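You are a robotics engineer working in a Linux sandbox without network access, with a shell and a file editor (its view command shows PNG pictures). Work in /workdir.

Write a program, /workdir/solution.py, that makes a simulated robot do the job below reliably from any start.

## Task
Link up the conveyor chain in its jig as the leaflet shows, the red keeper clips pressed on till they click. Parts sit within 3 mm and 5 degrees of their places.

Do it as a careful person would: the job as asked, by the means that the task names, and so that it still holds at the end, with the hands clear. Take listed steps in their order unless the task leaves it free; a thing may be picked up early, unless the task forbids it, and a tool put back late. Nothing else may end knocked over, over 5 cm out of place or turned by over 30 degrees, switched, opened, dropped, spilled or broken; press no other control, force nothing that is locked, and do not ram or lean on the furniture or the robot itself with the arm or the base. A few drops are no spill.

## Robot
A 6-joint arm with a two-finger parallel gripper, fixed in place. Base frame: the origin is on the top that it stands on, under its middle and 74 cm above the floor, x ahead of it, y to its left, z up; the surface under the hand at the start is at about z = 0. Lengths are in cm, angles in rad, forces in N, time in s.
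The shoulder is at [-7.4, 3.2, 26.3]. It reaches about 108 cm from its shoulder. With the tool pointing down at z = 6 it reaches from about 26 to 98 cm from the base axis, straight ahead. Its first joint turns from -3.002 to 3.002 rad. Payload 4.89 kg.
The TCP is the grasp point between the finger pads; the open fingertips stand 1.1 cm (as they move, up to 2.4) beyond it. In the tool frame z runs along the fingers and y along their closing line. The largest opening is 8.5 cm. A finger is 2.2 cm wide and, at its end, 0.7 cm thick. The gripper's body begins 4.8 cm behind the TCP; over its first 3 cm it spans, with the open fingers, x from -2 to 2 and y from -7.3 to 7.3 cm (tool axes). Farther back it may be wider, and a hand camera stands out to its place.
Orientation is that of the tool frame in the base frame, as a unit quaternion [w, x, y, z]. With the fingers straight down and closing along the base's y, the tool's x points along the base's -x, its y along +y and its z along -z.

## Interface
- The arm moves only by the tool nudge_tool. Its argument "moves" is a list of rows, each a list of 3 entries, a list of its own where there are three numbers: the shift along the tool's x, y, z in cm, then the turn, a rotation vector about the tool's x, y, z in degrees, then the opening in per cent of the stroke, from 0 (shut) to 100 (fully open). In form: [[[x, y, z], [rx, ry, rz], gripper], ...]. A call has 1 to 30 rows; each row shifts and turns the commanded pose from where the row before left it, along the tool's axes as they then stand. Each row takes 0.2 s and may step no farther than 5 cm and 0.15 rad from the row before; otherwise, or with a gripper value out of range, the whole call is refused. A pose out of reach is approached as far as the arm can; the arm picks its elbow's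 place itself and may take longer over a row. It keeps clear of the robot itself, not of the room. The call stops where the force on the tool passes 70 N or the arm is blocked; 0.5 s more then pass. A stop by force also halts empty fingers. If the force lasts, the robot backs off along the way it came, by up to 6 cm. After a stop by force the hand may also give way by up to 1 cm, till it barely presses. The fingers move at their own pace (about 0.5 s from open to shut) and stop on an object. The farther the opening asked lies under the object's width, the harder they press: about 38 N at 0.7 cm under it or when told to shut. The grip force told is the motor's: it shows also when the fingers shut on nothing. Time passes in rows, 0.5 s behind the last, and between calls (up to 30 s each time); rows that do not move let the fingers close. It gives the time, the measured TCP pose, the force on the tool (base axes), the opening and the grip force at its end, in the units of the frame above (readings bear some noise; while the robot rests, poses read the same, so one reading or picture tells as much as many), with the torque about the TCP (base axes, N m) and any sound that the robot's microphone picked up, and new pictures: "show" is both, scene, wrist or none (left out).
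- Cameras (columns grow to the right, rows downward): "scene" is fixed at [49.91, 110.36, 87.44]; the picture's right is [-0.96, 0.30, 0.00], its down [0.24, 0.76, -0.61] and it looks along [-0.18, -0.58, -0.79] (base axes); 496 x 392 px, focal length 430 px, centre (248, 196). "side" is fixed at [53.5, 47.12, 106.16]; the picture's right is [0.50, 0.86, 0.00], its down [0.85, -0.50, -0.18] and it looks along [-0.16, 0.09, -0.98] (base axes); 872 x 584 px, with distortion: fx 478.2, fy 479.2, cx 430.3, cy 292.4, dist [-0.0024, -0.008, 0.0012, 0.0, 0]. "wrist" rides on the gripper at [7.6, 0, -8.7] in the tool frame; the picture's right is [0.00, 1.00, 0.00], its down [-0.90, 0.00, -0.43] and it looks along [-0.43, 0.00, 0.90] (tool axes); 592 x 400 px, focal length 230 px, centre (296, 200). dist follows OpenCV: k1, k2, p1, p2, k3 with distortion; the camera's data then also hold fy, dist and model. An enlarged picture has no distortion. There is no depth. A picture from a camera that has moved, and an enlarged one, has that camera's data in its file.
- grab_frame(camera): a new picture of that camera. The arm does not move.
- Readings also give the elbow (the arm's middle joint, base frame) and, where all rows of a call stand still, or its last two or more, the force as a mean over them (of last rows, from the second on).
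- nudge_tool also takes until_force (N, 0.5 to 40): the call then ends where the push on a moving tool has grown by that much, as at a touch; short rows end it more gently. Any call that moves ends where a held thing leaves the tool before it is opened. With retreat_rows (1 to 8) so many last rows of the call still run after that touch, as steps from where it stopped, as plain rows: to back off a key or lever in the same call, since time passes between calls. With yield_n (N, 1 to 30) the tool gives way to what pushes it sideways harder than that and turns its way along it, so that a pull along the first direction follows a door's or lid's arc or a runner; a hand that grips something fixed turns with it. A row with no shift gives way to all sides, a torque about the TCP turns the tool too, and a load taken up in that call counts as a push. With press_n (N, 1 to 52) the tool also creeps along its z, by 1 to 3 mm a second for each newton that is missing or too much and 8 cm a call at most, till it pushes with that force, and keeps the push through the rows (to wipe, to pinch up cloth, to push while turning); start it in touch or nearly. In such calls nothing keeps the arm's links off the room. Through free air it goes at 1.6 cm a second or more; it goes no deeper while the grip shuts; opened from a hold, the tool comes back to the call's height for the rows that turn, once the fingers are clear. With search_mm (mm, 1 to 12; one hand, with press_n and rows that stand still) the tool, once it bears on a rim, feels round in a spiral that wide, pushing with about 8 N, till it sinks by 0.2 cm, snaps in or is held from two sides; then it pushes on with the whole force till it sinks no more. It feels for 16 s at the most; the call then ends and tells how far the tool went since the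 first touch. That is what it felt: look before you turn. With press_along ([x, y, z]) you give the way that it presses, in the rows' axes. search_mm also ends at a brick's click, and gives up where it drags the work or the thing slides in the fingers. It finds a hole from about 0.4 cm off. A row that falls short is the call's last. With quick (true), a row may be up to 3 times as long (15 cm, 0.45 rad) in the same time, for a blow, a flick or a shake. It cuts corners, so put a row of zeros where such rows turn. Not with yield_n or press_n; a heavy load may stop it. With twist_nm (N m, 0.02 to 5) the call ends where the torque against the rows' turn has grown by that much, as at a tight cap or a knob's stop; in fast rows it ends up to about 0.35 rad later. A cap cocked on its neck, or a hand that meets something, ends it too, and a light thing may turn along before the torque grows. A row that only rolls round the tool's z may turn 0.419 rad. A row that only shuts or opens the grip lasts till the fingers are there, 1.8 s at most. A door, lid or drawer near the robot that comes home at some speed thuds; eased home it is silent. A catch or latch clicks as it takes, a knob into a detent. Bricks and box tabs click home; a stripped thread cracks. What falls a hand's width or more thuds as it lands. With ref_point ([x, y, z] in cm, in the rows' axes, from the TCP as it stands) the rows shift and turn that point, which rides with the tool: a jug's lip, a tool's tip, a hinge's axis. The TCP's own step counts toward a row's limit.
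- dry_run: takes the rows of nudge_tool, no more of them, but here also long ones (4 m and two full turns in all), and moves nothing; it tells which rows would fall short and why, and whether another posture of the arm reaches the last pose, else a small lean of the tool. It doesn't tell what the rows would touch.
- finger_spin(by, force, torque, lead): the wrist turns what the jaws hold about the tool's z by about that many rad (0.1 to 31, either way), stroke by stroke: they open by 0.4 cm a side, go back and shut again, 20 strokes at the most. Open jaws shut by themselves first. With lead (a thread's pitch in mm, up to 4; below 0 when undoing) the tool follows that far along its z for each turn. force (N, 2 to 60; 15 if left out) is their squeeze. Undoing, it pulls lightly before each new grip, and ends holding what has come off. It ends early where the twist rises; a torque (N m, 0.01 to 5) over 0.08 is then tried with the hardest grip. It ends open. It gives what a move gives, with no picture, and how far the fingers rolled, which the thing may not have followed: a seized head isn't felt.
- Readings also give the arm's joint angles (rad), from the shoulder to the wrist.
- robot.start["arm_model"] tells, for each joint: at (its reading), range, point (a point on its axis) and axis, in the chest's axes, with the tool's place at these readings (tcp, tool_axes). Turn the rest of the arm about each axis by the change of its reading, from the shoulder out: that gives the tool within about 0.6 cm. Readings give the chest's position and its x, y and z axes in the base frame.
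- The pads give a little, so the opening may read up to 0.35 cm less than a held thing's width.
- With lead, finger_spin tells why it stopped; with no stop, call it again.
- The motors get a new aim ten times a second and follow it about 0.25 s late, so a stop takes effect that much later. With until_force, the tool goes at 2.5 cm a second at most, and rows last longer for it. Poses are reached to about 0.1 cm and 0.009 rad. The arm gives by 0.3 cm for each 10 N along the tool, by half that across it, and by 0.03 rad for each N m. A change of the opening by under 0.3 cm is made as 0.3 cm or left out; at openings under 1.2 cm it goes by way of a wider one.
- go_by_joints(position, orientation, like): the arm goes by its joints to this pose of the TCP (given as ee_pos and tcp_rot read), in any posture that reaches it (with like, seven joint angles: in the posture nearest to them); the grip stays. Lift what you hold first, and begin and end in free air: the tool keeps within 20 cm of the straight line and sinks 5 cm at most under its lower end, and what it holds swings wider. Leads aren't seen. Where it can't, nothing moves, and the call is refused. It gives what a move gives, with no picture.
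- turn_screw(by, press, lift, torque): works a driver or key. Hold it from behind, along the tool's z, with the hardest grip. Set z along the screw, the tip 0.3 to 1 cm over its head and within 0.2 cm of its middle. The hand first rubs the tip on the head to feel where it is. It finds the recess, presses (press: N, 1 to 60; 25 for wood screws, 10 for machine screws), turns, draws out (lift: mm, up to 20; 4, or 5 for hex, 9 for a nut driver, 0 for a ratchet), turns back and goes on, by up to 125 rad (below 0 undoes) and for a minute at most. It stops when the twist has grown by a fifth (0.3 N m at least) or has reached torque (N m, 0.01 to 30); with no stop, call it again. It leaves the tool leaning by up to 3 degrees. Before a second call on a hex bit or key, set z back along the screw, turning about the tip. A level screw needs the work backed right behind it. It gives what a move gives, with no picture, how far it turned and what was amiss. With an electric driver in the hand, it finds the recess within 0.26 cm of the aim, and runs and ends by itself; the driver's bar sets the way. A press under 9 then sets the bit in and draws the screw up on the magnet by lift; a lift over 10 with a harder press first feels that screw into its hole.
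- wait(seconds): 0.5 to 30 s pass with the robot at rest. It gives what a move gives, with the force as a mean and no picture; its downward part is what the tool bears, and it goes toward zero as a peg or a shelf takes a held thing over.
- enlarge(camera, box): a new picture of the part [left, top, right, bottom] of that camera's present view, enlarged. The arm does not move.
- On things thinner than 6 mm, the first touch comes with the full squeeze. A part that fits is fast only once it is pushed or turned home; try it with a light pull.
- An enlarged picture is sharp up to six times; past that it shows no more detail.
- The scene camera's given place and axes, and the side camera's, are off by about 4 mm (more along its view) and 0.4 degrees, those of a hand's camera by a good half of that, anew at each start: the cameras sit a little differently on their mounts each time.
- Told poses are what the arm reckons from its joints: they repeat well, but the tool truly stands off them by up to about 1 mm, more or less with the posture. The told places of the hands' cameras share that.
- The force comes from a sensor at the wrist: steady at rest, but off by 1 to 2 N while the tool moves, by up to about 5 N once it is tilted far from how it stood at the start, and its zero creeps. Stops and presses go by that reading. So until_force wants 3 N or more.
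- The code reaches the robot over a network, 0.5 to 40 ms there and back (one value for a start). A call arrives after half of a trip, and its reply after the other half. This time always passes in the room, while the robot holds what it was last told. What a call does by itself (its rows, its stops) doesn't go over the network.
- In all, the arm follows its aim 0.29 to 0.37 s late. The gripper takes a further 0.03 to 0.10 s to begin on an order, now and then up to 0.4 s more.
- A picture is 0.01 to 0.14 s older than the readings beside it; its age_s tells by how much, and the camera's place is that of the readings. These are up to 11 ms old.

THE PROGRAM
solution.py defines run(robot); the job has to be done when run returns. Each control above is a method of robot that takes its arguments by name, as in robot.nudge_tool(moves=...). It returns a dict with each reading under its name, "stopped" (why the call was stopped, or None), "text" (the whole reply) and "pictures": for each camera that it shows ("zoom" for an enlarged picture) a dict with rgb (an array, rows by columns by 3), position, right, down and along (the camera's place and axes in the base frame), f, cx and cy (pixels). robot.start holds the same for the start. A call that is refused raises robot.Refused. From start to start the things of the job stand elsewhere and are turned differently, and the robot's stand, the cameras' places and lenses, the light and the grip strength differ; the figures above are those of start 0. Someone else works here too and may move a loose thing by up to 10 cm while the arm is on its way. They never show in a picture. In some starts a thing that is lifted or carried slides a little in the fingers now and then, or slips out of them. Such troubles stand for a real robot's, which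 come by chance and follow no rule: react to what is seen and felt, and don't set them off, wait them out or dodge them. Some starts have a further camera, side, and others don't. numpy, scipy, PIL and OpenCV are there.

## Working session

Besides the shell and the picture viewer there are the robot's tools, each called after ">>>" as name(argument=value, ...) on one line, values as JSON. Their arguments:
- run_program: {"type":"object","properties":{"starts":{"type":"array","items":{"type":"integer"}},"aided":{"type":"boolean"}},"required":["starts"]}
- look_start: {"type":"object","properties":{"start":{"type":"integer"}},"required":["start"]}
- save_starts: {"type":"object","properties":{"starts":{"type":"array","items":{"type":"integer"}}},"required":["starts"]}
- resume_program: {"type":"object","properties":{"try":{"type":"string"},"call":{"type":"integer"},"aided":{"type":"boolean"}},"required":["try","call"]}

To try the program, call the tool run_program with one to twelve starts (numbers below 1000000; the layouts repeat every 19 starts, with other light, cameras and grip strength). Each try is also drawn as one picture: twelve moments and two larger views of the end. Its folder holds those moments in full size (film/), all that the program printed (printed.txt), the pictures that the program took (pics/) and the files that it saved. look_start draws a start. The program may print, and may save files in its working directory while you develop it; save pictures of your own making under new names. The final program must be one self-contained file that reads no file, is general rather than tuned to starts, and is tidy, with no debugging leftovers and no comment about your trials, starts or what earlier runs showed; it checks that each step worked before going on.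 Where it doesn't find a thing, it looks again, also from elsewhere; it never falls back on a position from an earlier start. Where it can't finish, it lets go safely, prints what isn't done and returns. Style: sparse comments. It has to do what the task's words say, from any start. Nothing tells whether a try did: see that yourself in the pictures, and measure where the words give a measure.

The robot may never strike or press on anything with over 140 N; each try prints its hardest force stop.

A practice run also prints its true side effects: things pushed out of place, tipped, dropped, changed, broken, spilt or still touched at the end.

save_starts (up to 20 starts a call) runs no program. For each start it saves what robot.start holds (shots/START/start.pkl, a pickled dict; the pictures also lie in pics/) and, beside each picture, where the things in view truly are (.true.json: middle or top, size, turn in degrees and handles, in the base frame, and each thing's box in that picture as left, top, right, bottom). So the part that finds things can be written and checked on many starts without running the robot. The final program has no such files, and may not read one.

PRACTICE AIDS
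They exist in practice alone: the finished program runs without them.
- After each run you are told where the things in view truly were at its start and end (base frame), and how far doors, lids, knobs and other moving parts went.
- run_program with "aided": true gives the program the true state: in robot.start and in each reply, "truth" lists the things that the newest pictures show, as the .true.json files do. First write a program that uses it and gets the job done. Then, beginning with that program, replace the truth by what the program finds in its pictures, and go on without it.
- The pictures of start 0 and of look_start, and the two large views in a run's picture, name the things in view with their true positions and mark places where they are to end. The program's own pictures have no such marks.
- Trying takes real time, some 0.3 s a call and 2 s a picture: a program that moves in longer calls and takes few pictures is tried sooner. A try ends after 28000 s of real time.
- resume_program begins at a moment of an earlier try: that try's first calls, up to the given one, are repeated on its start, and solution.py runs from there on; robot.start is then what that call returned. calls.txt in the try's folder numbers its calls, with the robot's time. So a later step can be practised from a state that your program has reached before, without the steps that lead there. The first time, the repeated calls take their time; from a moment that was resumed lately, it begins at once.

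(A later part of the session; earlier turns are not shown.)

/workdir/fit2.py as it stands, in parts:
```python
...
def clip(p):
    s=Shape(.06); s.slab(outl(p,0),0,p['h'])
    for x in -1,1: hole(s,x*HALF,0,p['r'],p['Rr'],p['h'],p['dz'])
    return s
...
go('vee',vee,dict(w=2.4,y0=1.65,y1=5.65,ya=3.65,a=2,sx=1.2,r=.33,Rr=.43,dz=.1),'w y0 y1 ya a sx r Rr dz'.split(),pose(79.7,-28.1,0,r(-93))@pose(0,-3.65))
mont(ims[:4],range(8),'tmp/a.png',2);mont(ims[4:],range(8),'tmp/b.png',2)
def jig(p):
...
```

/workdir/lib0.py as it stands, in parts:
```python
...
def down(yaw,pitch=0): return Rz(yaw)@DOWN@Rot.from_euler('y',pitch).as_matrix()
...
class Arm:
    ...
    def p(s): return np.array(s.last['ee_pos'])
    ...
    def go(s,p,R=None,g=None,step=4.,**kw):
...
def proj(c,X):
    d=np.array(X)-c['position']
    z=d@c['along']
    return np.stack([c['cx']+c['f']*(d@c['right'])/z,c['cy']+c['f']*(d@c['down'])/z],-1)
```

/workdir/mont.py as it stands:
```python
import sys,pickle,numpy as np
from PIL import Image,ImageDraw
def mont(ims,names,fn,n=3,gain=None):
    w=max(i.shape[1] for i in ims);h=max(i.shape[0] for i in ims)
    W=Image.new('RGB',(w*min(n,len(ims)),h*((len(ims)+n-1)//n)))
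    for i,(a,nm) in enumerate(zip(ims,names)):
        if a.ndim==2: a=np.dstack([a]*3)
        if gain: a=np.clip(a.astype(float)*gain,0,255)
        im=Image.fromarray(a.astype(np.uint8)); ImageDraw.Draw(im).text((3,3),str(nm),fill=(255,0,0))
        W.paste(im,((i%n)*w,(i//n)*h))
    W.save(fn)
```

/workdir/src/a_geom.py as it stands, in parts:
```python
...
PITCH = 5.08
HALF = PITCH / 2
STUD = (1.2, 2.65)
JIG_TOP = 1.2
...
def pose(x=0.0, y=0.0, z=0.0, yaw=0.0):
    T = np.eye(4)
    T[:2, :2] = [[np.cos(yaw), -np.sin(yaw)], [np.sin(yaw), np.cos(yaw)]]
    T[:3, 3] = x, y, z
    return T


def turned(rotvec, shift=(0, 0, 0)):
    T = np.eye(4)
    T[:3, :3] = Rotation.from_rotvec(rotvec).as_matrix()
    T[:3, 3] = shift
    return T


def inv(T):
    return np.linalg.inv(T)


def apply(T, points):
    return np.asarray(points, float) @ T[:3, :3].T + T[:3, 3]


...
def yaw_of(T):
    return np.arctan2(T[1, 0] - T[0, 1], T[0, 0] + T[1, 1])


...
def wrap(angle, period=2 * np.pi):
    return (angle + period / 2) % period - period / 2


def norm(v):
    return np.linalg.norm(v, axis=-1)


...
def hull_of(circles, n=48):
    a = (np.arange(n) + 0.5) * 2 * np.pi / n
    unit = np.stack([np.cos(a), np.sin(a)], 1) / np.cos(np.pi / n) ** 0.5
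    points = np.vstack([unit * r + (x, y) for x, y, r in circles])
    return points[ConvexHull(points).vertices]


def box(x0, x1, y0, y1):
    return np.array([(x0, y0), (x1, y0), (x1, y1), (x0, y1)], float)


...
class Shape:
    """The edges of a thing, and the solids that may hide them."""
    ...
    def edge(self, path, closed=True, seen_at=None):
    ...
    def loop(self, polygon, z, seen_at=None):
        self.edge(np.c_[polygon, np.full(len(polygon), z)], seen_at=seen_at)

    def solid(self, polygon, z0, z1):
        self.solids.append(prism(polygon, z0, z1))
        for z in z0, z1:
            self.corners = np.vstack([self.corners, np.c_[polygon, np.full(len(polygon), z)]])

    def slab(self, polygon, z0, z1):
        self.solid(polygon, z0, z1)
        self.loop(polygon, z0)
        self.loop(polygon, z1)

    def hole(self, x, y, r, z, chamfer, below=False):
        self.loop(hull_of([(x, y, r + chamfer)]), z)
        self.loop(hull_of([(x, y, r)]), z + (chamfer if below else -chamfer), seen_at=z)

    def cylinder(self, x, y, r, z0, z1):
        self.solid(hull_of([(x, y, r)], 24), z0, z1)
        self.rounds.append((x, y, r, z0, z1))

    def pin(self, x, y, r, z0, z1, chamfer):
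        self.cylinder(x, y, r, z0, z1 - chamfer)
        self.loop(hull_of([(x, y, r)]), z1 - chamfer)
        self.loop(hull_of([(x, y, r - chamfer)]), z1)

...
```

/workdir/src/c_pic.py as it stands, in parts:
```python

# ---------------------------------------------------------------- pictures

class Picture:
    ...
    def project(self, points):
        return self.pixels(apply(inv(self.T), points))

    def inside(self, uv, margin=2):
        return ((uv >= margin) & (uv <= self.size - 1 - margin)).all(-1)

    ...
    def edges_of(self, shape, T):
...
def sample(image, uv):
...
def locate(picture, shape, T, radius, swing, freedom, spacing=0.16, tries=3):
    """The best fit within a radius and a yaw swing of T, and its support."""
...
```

View /workdir/tmp/b.png

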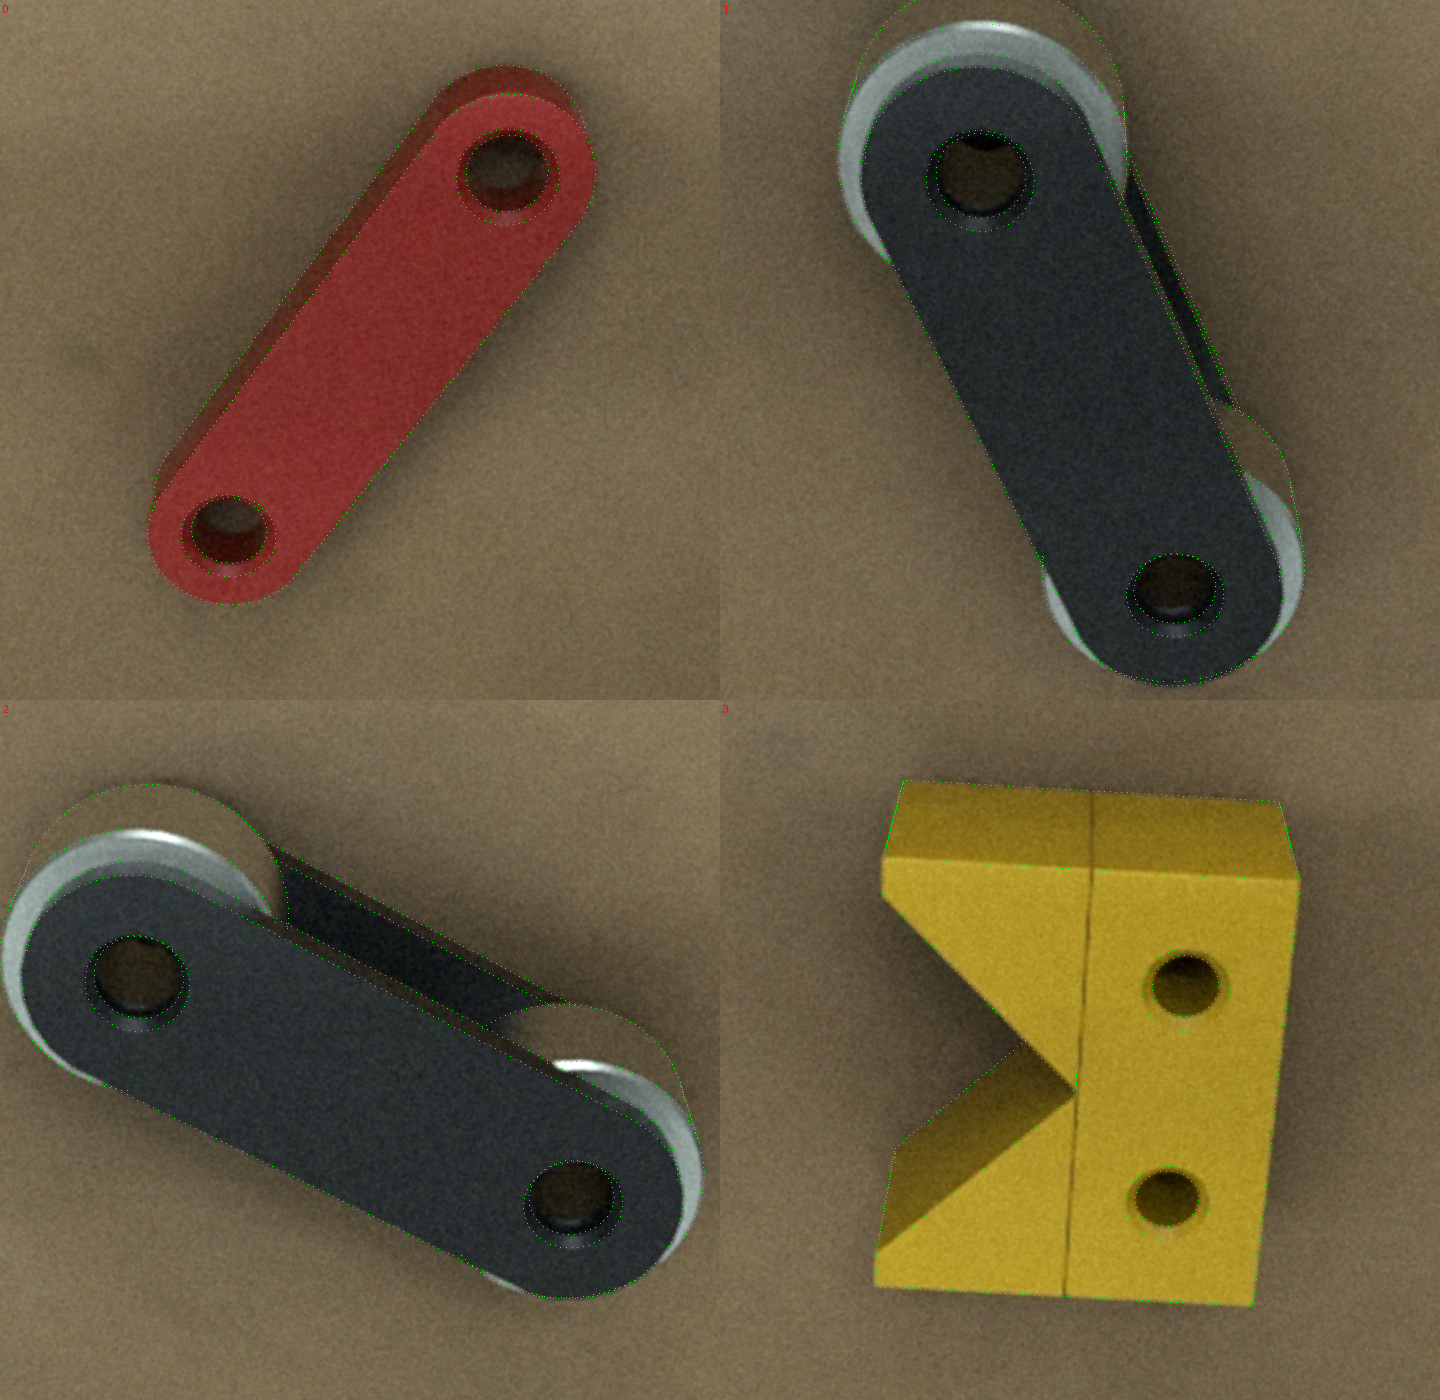

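```bash
cd /workdir; sed -i 's/^STUD = .*/STUD = (1.2, 2.7)/' src/a_geom.py
python3 - <<'E'
s=open('/workdir/src/a_geom.py').read()
s=s.replace('''    def hole(self, x, y, r, z, chamfer, below=False):
        self.loop(hull_of([(x, y, r + chamfer)]), z)
        self.loop(hull_of([(x, y, r)]), z + (chamfer if below else -chamfer), seen_at=z)
''','''    def hole(self, x, y, bore, mouth, height):
        for z, inward in (height, -0.12), (0.0, 0.12):
            self.loop(hull_of([(x, y, mouth)]), z)
            self.loop(hull_of([(x, y, bore)]), z + inward, seen_at=z)
''')
open('/workdir/src/a_geom.py','w').write(s)
E
cat > src/b_parts.py <<'E'


def plate_outline(wide, r=1.145):
    ears = [(x * 1.6, 2.9, 0.695) for x in (-1, 1)] if wide else []
    return hull_of([(-HALF, 0, r), (HALF, 0, r)] + ears)


def pin_link(wide):
    shape = Shape()
    shape.slab(plate_outline(wide), 0, 0.4)
    for x in -1, 1:
        shape.pin(x * HALF, 0, 0.395, 0.4, 4.22, 0.12)
        if wide:
            shape.pin(x * STUD[0], STUD[1], 0.3, 0.4, 3.32, 0.12)
    return shape


def side_plate(wide):
    shape = Shape()
    shape.slab(plate_outline(wide), 0, 0.4)
    for x in -1, 1:
        shape.hole(x * HALF, 0, 0.427, 0.49, 0.4)
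        if wide:
            shape.hole(x * STUD[0], STUD[1], 0.335, 0.4, 0.4)
    return shape


def roller_link():
    shape = Shape()
    shape.slab(plate_outline(False), 0, 0.4)
    shape.slab(plate_outline(False), 2.0, 2.4)
    for x in -HALF, HALF:
        shape.hole(x, 0, 0.438, 0.516, 2.4)
        shape.cylinder(x, 0, 1.43, 0.46, 1.94)
        for z in 0.46, 1.94:
            shape.loop(hull_of([(x, 0, 1.43)]), z)
    return shape


def vee_carrier():
    shape = Shape()
    outline = np.array([(-2.4, 1.7), (2.4, 1.7), (2.4, 5.69), (2, 5.69), (0, 3.7),
                        (-2, 5.69), (-2.4, 5.69)])
    shape.loop(outline, 0)
    shape.loop(outline, 2.4)
    shape.solid(box(-2.4, 2.4, 1.7, 3.7), 0, 2.4)
    for x in -1, 1:
        shape.solid(np.array([(0, 3.6), (2.4, 3.6), (2.4, 5.69), (2, 5.69), (0, 3.7)]) * (x, 1), 0, 2.4)
        shape.hole(x * STUD[0], STUD[1], 0.326, 0.434, 2.4)
    for x, y in outline:
        shape.edge([(x, y, 0), (x, y, 2.4)], closed=False)
    return shape


def keeper_clip():
    shape = Shape()
    shape.slab(plate_outline(False, 0.885), 0, 0.9)
    for x in -HALF, HALF:
        shape.hole(x, 0, 0.413, 0.515, 0.9)
    return shape


JIG_OUTLINE = box(-20.51, 20.51, -3.21, 6.84)
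RACK_OUTLINE = box(-15, 15, 10.5, 17)


def jig_shape():
    shape = Shape(0.2)
    shape.solid(JIG_OUTLINE, 0, JIG_TOP)
    shape.loop(JIG_OUTLINE, JIG_TOP)
    for x, far in (-2 * PITCH, 3.667), (0, 1.217), (2 * PITCH, 3.667):
        shape.loop(box(x - 3.764, x + 3.764, -1.217, far), JIG_TOP)
    for x in -1, 1:
        shape.pin(x * 3.5 * PITCH, 0, 0.395, JIG_TOP, 2.6, 0.1)
        shape.loop(hull_of([(x * 19.2, 5.52, 0.45)]), 1.32)
    return shape


JIG = jig_shape()
E
cat > src/d_find.py <<'E'


# ---------------------------------------------------------------- finding things

def chroma(rgb):
    """Log ratios red/green and blue/green, and log brightness."""
    log = np.log(np.asarray(rgb, np.float32) + 6)
    return np.stack([log[..., 0] - log[..., 1], log[..., 2] - log[..., 1], log.mean(-1)], -1)


def plan_view(picture, frame, xs, ys, z):
    """The picture laid on a level plane, and where it covers that plane."""
    grid = np.stack(np.meshgrid(xs, ys, [z]), -1)[:, :, 0]
    uv = picture.project(apply(frame, grid))
    return sample(picture.rgb, uv), picture.inside(uv)


def guess_jig(pictures):
    """Rough poses of the jig, best first: a grey bar on the brown top, beside the blue rack."""
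    cell = 0.7
    xs, ys = np.arange(-70, 125, cell), np.arange(-125, 125, cell)
    maps = np.zeros((len(ys), len(xs), 3), np.float32)
    for picture in pictures:
        rgb, seen = plan_view(picture, np.eye(4), xs, ys, 1.0)
        red, blue, _ = np.moveaxis(chroma(rgb), -1, 0)
        warm = red - blue
        maps += np.dstack([abs(warm) < 0.25, (warm < -0.5) & (blue > 0.15), warm > 0.3]) * seen[..., None]
    u = np.stack(np.meshgrid(*[np.arange(-45, 46) * cell] * 2), -1)
    found = []
    for yaw in np.radians(np.arange(0, 360, 5)):
        x, y = np.moveaxis(u @ pose(yaw=yaw)[:2, :2], -1, 0)
        jig = (abs(x) < 20) & (abs(y - 1.8) < 4.6)
        rack = (abs(x) < 15) & (abs(y - 13.75) < 3.2)
        around = (abs(x) < 24) & (y > -7) & (y < 10) & ~((abs(x) < 21) & (abs(y - 1.8) < 5.4))
        grey, blue, brown = (np.maximum(cv2.filter2D(maps[..., i], -1, m / m.sum()), 0)
                             for i, m in enumerate((jig, rack, around)))
        score = grey * brown * np.sqrt(blue)
        row, column = np.unravel_index(score.argmax(), score.shape)
        found.append((score[row, column], pose(xs[column], ys[row], 0, yaw)))
    found.sort(key=lambda f: -f[0])
    guesses = []
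    for score, T in found:
        if score > 0.04 and all(norm(T[:2, 3] - G[:2, 3]) > 8 or abs(wrap(yaw_of(T) - yaw_of(G))) > 0.5
                                for G in guesses):
            guesses.append(T)
    return guesses[:3]
E
cat > dev.py <<'E'
import glob,pickle,json,sys,time
for f in sorted(glob.glob('/workdir/src/[a-z]_*.py')): exec(compile(open(f).read(),f,'exec'))
from mont import mont
np.set_printoptions(precision=3,suppress=True,linewidth=200)
def draw(pic,items,gain=1.3,up=1):
    im=np.clip(pic.rgb*gain,0,255).astype(np.uint8).copy()
    if up>1: im=cv2.resize(im,None,fx=up,fy=up,interpolation=cv2.INTER_CUBIC)
    for sh,T,col in items:
        _,uv,n=pic.edges_of(sh,T)
        for u,v in (uv+.5)*up-.5: im[int(round(v)),int(round(u))]=col
    return im
def things(s):
    th={}
    for f in glob.glob(f'/workdir/shots/{s}/pics/*.true.json'):
        for t in json.load(open(f))['things']: th[(t['name'],tuple(t['centre']))]=t
    return list(th.values())
E
cat > t1.py <<'E'
exec(open('dev.py').read())
J={}
for s in range(19):
    d=pickle.load(open(f'shots/{s}/start.pkl','rb'))
    pics=[Picture(p) for p in d['pictures'].values()]
    t=time.time()
    g=guess_jig(pics); g1=guess_jig(pics[:1])
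    T,sc=locate(pics[2],JIG,g[0],2,.06,[2,2,0,0,0,.1],spacing=.5)
    J[s]=T
    print(s,len(g),g[0][:2,3],round(np.degrees(yaw_of(g[0]))),g1[0][:2,3],T[:2,3],round(np.degrees(yaw_of(T)),1),round(sc,2),round(time.time()-t,1),'robot',apply(inv(T),[0,0,0])[:2],d['pictures']['side']['dist'][:2])
pickle.dump(J,open('tmp/J.pkl','wb'))
im=np.full((1000,1500,3),255,np.uint8)
def px(p): return (int(750+p[0]*10),int(420-p[1]*10))
for o in JIG_OUTLINE,RACK_OUTLINE: cv2.polylines(im,[np.array([px(p) for p in o])],True,(0,0,0))
col={'wide pin link':(120,120,120),'narrow pin link':(0,200,200),'wide side plate':(0,0,255),'narrow side plate':(0,0,255),'black roller link':(0,0,0),'yellow vee carrier':(220,180,0),'red keeper clip':(255,0,0),'leaflet':(0,200,0)}
for s in range(19):
    for t in things(s):
        T=inv(J[s])@pose(*t['centre'],np.radians(t['yaw'])); a,b,_=np.array(t['size'])/2
        cv2.polylines(im,[np.array([px(p) for p in apply(T,np.c_[box(-a,a,-b,b),np.zeros(4)])])],True,col[t['name']])
        cv2.putText(im,str(s),px(T[:2,3]),0,.35,col[t['name']])
    cv2.circle(im,px(apply(inv(J[s]),[6,0,0])),8,(255,0,255));cv2.line(im,px(apply(inv(J[s]),[6,0,0])),px(apply(inv(J[s]),[0,0,0])),(255,0,255)); cv2.putText(im,str(s),px(apply(inv(J[s]),[6,s*.7-6,0])),0,.4,(255,0,255))
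cv2.imwrite('tmp/a.png',im[...,::-1])
E
python3 t1.py
```

```text
0 3 [23.1 54.9] 90 [23.8 54.9] [22.386 55.056] 90.2 0.71 1.6 robot [-54.993  22.539] [-0.002 -0.008]
1 3 [ 58.1 -20. ] -45 [ 58.1 -19.3] [ 58.27  -19.445] -45.0 0.78 1.6 robot [-54.951 -27.457] [-0.002 -0.008]
2 3 [ 54.6 -13. ] 0 [ 55.3 -14.4] [ 54.826 -12.336] 0.2 0.74 1.5 robot [-54.774  12.567] [-0.002 -0.008]
3 3 [51.1 26.2] 45 [50.4 25.5] [51.439 26.549] 44.9 0.72 1.6 robot [-55.178  17.5  ] [-0.002 -0.008]
4 3 [ 58.1 -20. ] -45 [ 58.1 -20. ] [ 57.881 -19.326] -44.8 0.77 1.7 robot [-54.688 -27.073] [-0.002 -0.008]
5 3 [23.1 54.9] 90 [23.1 55.6] [22.36  55.085] 90.1 0.73 1.6 robot [-55.065  22.41 ] [-0.002 -0.008]
6 3 [ 54.6 -13. ] 0 [ 54.6 -12.3] [ 55.265 -12.342] 0.1 0.74 1.6 robot [-55.246  12.429] [-0.002 -0.008]
7 3 [23.1 55.6] 90 [23.8 56.3] [22.686 55.035] 90.0 0.75 1.6 robot [-55.031  22.694] [-0.002 -0.008]
8 3 [ 58.1 -20. ] -45 [ 58.1 -20.7] [ 58.047 -19.663] -44.8 0.5 1.6 robot [-55.022 -26.994] [-0.002 -0.008]
9 3 [ 58.1 -20. ] -45 [ 58.8 -18.6] [ 57.863 -19.809] -45.1 0.78 1.6 robot [-54.862 -27.031] [-0.002 -0.008]
10 3 [19.6 58.4] 45 [18.9 58.4] [19.793 58.592] 45.0 0.81 1.6 robot [-55.419 -27.449] [-0.002 -0.008]
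11 3 [ 54.6 -27.7] 180 [ 54.6 -27. ] [ 54.672 -27.295] -179.9 0.76 1.7 robot [ 54.633 -27.373] [-0.002 -0.008]
12 3 [ 55.3 -13. ] 0 [ 55.3 -13. ] [ 54.812 -12.184] -0.2 0.68 1.6 robot [-54.857  11.982] [-0.002 -0.008]
13 3 [ 55.3 -17.2] 0 [ 55.3 -16.5] [ 54.389 -17.129] 0.0 0.8 1.6 robot [-54.384  17.143] [-0.002 -0.008]
14 3 [ 58.8 -19.3] -45 [ 58.8 -19.3] [ 58.775 -19.255] -44.9 0.76 1.6 robot [-55.235 -27.829] [-0.002 -0.008]
15 3 [ 54.6 -17.9] 0 [ 54.6 -18.6] [ 54.404 -17.387] 0.2 0.79 1.7 robot [-54.358  17.531] [-0.002 -0.008]
16 3 [ 55.3 -27. ] 180 [ 55.3 -27. ] [ 55.186 -27.353] 179.8 0.72 1.7 robot [ 55.259 -27.207] [-0.002 -0.008]
17 3 [13.3 54.9] 90 [13.3 54.9] [12.642 54.742] 89.8 0.76 1.6 robot [-54.778  12.486] [-0.002 -0.008]
18 3 [ 26.6 -54.3] -90 [ 25.9 -55. ] [ 27.022 -55.158] -90.0 0.79 1.6 robot [-55.169 -26.999] [-0.002 -0.008]
```

View /workdir/tmp/a.png

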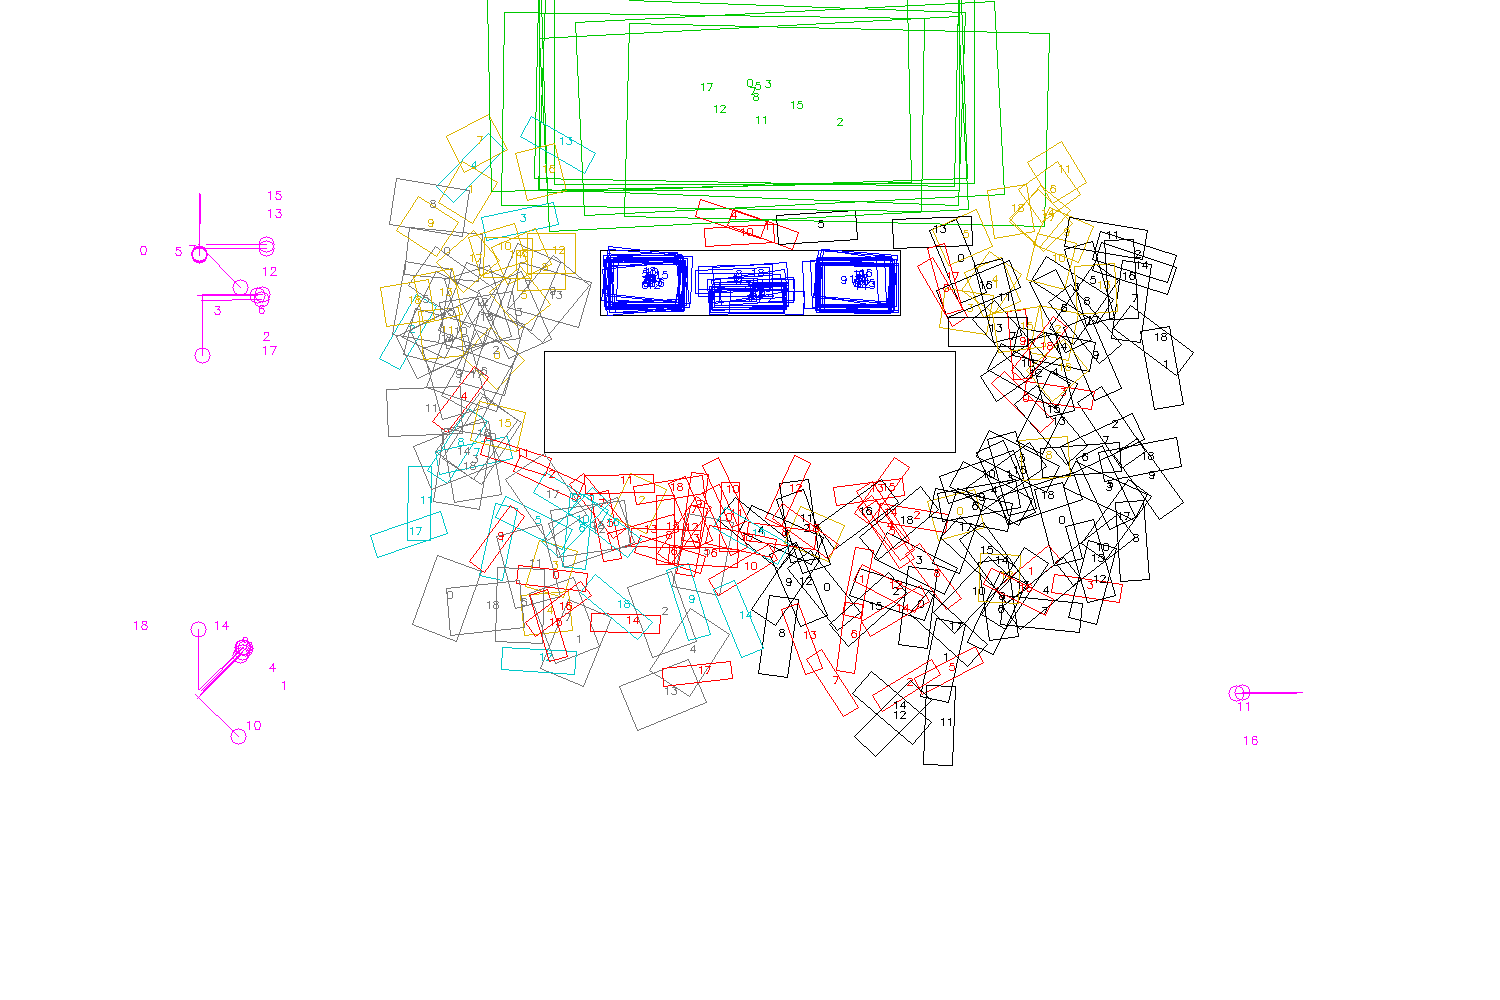

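```bash
cd /workdir; cat lib0.py > solution.py; cat >> solution.py <<'E'
def run(robot):
    a=Arm(robot)
    out={}
    c=robot.start['pictures']['scene']
    print(c['position'])
    def sz(X,z,cam='scene'):
        c=robot.start['pictures'][cam]
        u,v=proj(c,X); H,W=c['rgb'].shape[:2]; w,h=W/2/z,H/2/z
        u=np.clip(u,w,W-w);v=np.clip(v,h,H-h)
        return robot.enlarge(camera=cam,box=[float(u-w),float(v-h),float(u+w),float(v+h)])['pictures']['zoom']
    p=np.array([50,-25,14.])
    d=p-c['position']; y0=np.arctan2(d[1],d[0])
    a.go([52,-10,33],down(.7))
    for nm,yaw,g in (('front100',y0,100),('front60',y0,60),('front30',y0,33),('side',y0-np.pi/2,33)):
        a.go(p,down(yaw),g); a.go(p,down(yaw),g)
        out[nm]=(sz(p+[0,0,6],3.6),a.p,a.R,a.last['width'])
        out[nm+'w']=(robot.grab_frame(camera='wrist')['pictures']['wrist'],a.p,a.R,a.last['width'])
    out['big']=(sz(p+[0,0,16],2),a.p,a.R,0)
    out['base']=(sz([0,0,5],2.5,'side'),a.p,a.R,0)
    a.go([55,-10,30],down(np.pi/2),100)
    out['leaf']=(robot.grab_frame(camera='wrist')['pictures']['wrist'],a.p,a.R,0)
    a.go([35,-20,30],down(np.pi*.7),100)
    out['leaf2']=(robot.grab_frame(camera='wrist')['pictures']['wrist'],a.p,a.R,0)
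    a.go([80,-10,30],down(np.pi*.6),100)
    a.go([85,20,33],down(np.pi*.95),100)
    out['leaf3']=(robot.grab_frame(camera='wrist')['pictures']['wrist'],a.p,a.R,0)
    out['leaf4']=(sz([51,18,13],2),a.p,a.R,0)
    pickle.dump(out,open('out.pkl','wb'))
E
```

```text
(no output)
```

>>> run_program(starts=[12])

```text
start 12: the program ran to its end; ended at 24 s after 27 calls; force stops 0; side effects: none; picture: runs/008_start12/film.png
truly, at the start (base frame, cm): wide pin link middle [38.9, -23.4, 2.1], turned -160.0 degrees; wide side plate middle [44.5, 1.0, 1.4], turned 0.0 degrees; narrow pin link middle [33.6, -36.2, 2.1], turned 176.0 degrees; narrow side plate middle [54.8, 0.1, 1.4], turned 2.0 degrees; wide pin link middle [27.3, -0.6, 2.1], turned 68.0 degrees; wide side plate middle [65.5, 1.0, 1.4], turned 0.0 degrees; black roller link middle [82.7, -7.9, 1.2], turned -30.0 degrees; black roller link middle [59.6, -28.7, 1.2], turned -67.0 degrees; black roller link middle [89.0, -28.6, 1.2], turned -105.0 degrees; black roller link middle [69.0, -42.1, 1.2], turned -135.0 degrees; yellow vee carrier middle [35.0, 4.5, 1.2], turned 0.0 degrees; yellow vee carrier middle [79.7, -28.1, 1.2], turned -93.0 degrees; red keeper clip middle [58.6, -19.3, 0.5], turned 65.0 degrees; red keeper clip middle [48.2, -23.2, 0.5], turned 55.0 degrees; red keeper clip middle [68.6, -29.1, 0.5], turned -28.0 degrees; leaflet middle [51.2, 18.6, 13.3], turned -1.0 degrees
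truly, at the end (base frame, cm): wide pin link middle [38.9, -23.4, 2.1], turned -160.0 degrees; wide side plate middle [44.5, 1.0, 1.4], turned 0.0 degrees; narrow pin link middle [33.6, -36.2, 2.1], turned 176.0 degrees; narrow side plate middle [54.8, 0.1, 1.4], turned 2.0 degrees; wide pin link middle [27.3, -0.6, 2.1], turned 68.0 degrees; wide side plate middle [65.5, 1.0, 1.4], turned 0.0 degrees; black roller link middle [82.7, -7.9, 1.2], turned -30.0 degrees; black roller link middle [59.6, -28.7, 1.2], turned -67.0 degrees; black roller link middle [89.0, -28.6, 1.2], turned -105.0 degrees; black roller link middle [69.0, -42.1, 1.2], turned -135.0 degrees; yellow vee carrier middle [35.0, 4.5, 1.2], turned 0.0 degrees; yellow vee carrier middle [79.7, -28.1, 1.2], turned -93.0 degrees; red keeper clip middle [58.6, -19.3, 0.5], turned 65.0 degrees; red keeper clip middle [48.2, -23.2, 0.5], turned 55.0 degrees; red keeper clip middle [68.6, -29.1, 0.5], turned -28.0 degrees; leaflet middle [51.2, 18.6, 13.3], turned -1.0 degrees
[  2.49 -79.25  63.5 ]
```

```bash
cd /workdir; cat > t2.py <<'E'
exec(open('dev.py').read())
d=pickle.load(open(sorted(glob.glob('runs/*/out.pkl'))[-1],'rb'))
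ims=[]
for k,ax in (('front100',1),('front60',1),('front30',1),('side',0),('big',0)):
    c,p,R,w=d[k]; pic=Picture(c)
    s=22 if k!='big' else 11
    u,v=np.meshgrid((np.arange(600)-300)/s,(np.arange(600)-520)/s)
    X=p+u[...,None]*R[:,ax]+v[...,None]*R[:,2]
    im=np.clip(sample(pic.rgb,pic.project(X))*1.6,0,255).astype(np.uint8)
    for i in range(-30,31,2):
        for j in range(-50,5,2):
            cv2.circle(im,(300+i*s,520+j*s),1,(255,0,255) if (i%10 or j%10) else (0,255,0),-1 )
    ims.append(im)
ims.append(d['base'][0]['rgb'][:600,:600])
mont(ims,['open','60','33','side','big','base'],'tmp/a.png',3)
ks=['front100w','front60w','front30w','leaf','leaf2','leaf3','leaf4']
mont([d[k][0]['rgb'] for k in ks],ks,'tmp/b.png',3,1.3)
E
python3 t2.py
```

```text
(no output)
```

View /workdir/tmp/a.png

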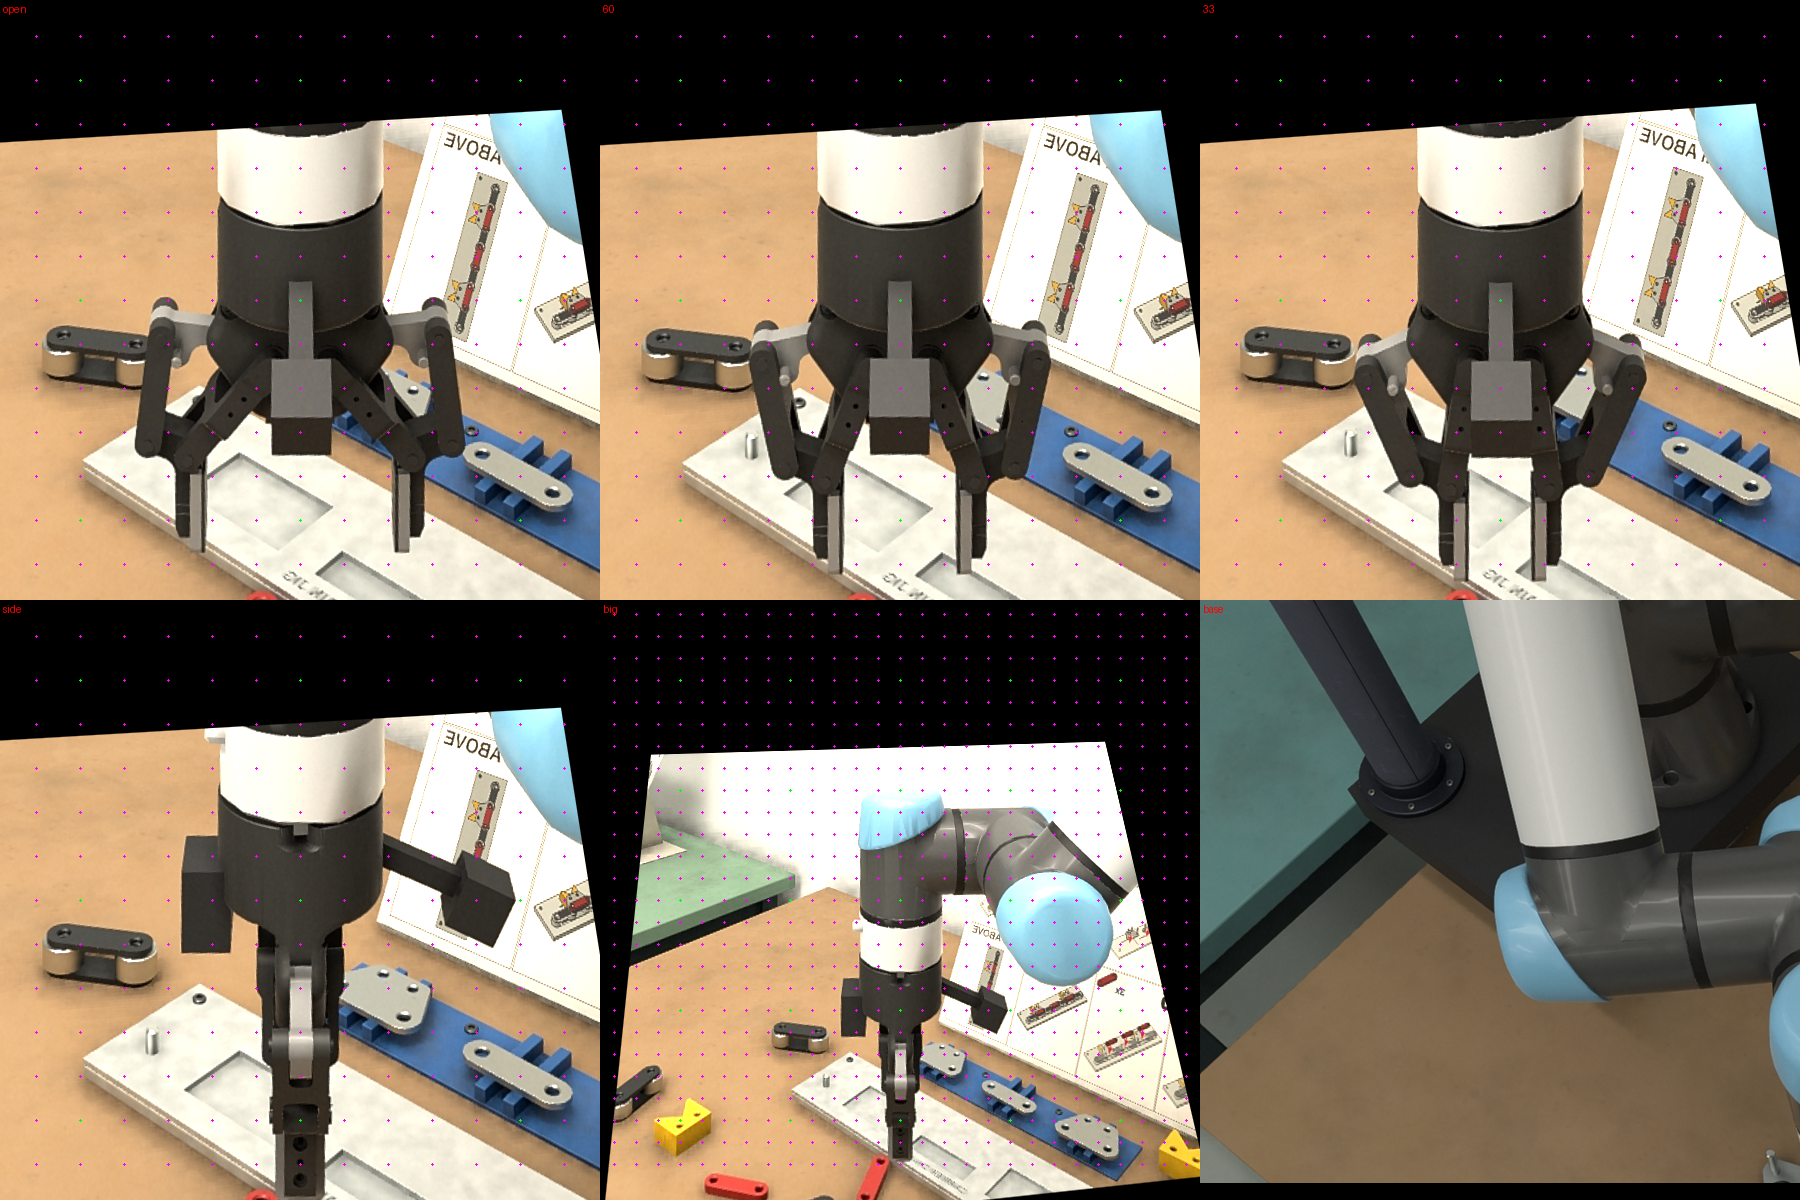

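View /workdir/tmp/b.png

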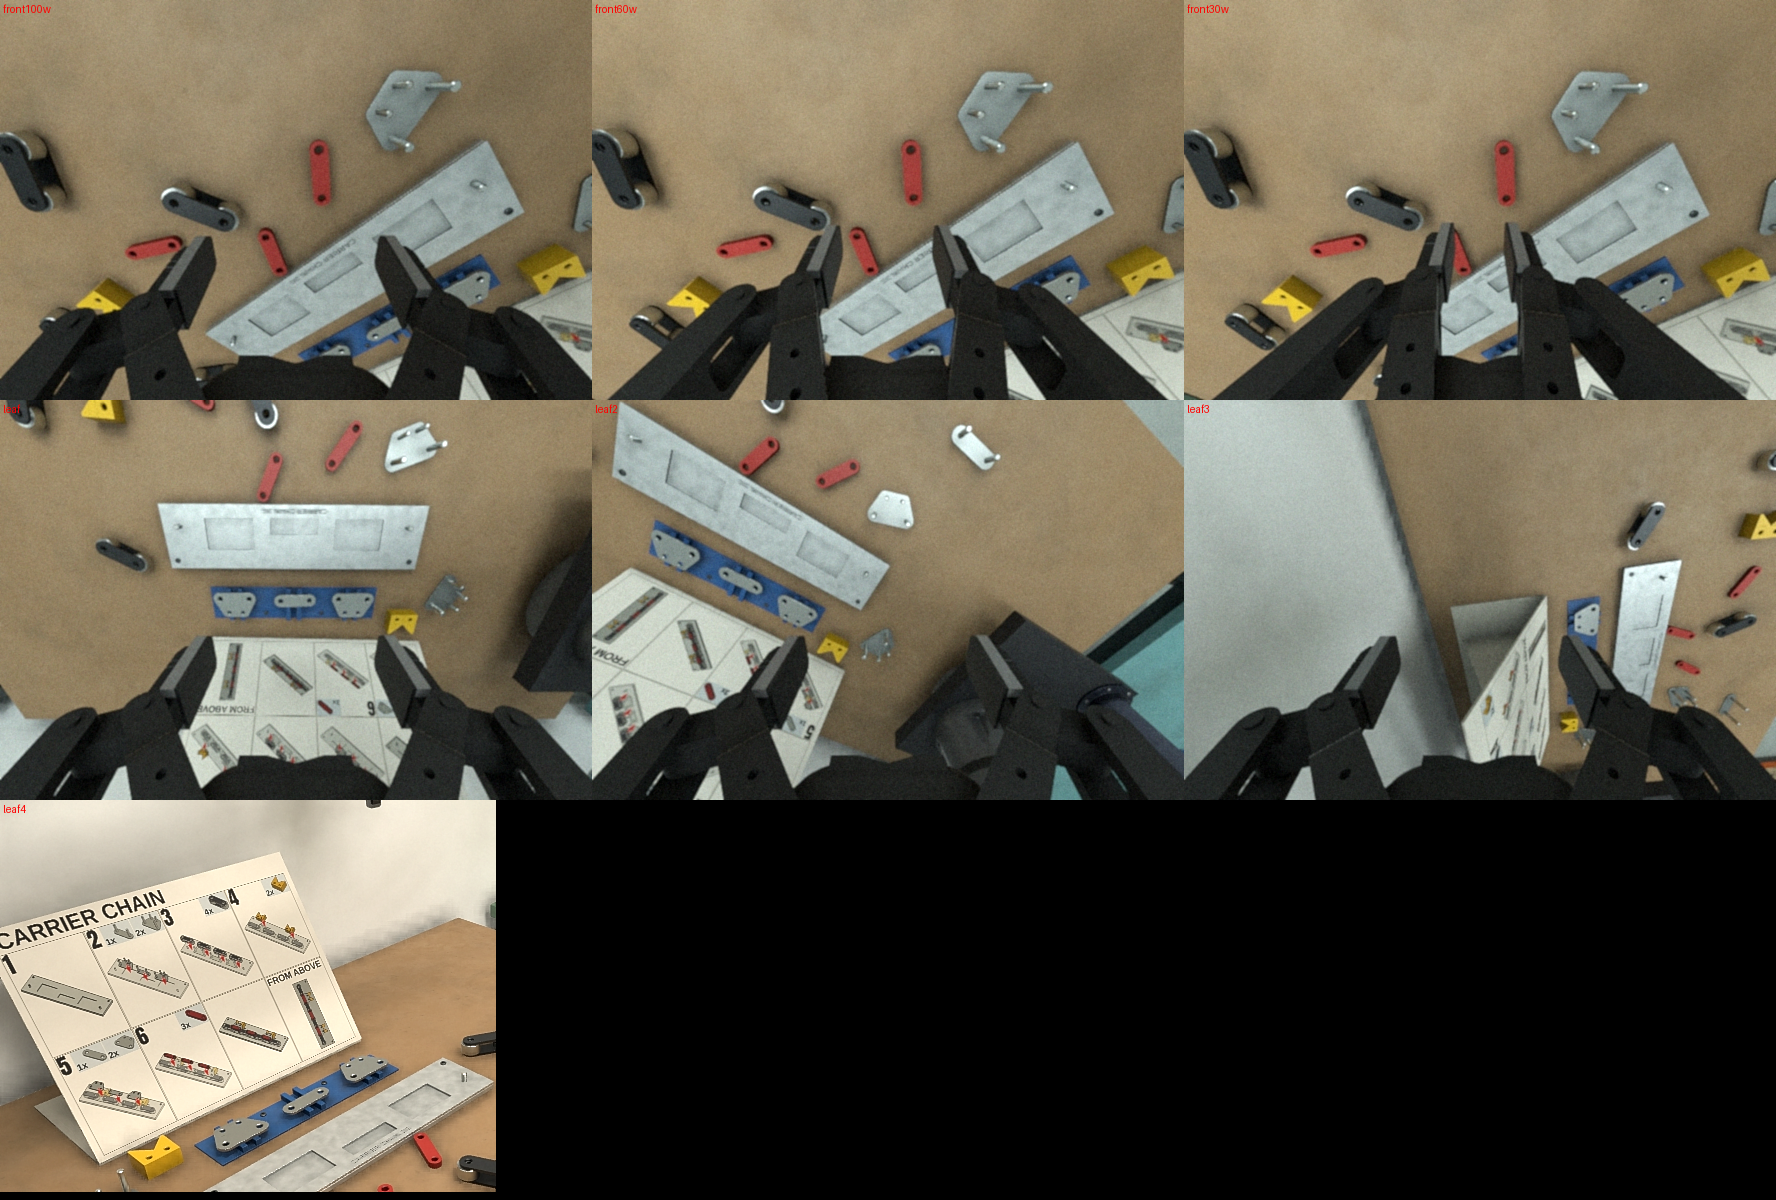

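```bash
cd /workdir; cat > t2.py <<'E'
exec(open('dev.py').read())
d=pickle.load(open('runs/008_start12/out.pkl','rb'))
ims=[]
L=pose(51.2,18.6,0,np.radians(-1))@pose(0,-9.65+.2,0.15)@turned([np.radians(55),0,0])
for k in 'leaf4','leaf':
    pic=Picture(d[k][0])
    im,_=plan_view(pic,L,np.arange(-24,24,.06),np.arange(35,-3,-.06),0)
    im=im.astype(np.uint8).copy()
    for i in range(-20,21,5):
        for j in range(0,35,5): cv2.circle(im,(int((i+24)/.06),int((35-j)/.06)),2,(255,0,255),-1)
    ims.append(im)
for s,cam in (12,'side'),(3,'side'),(1,'scene'),(4,'side'):
    pic=Picture(pickle.load(open(f'shots/{s}/start.pkl','rb'))['pictures'][cam])
    im,_=plan_view(pic,np.eye(4),np.arange(-40,40,.1),np.arange(32,-32,-.1),10)
    im=np.clip(im*2,0,255).astype(np.uint8).copy()
    for i in range(-30,31,5):
        for j in range(-30,31,5): cv2.circle(im,(int((i+40)/.1),int((32-j)/.1)),2,(255,0,255) if i or j else (0,255,0),-1)
    ims.append(im)
mont(ims[:5],range(6),'tmp/a.png',2)
E
python3 t2.py
```

```text
(no output)
```

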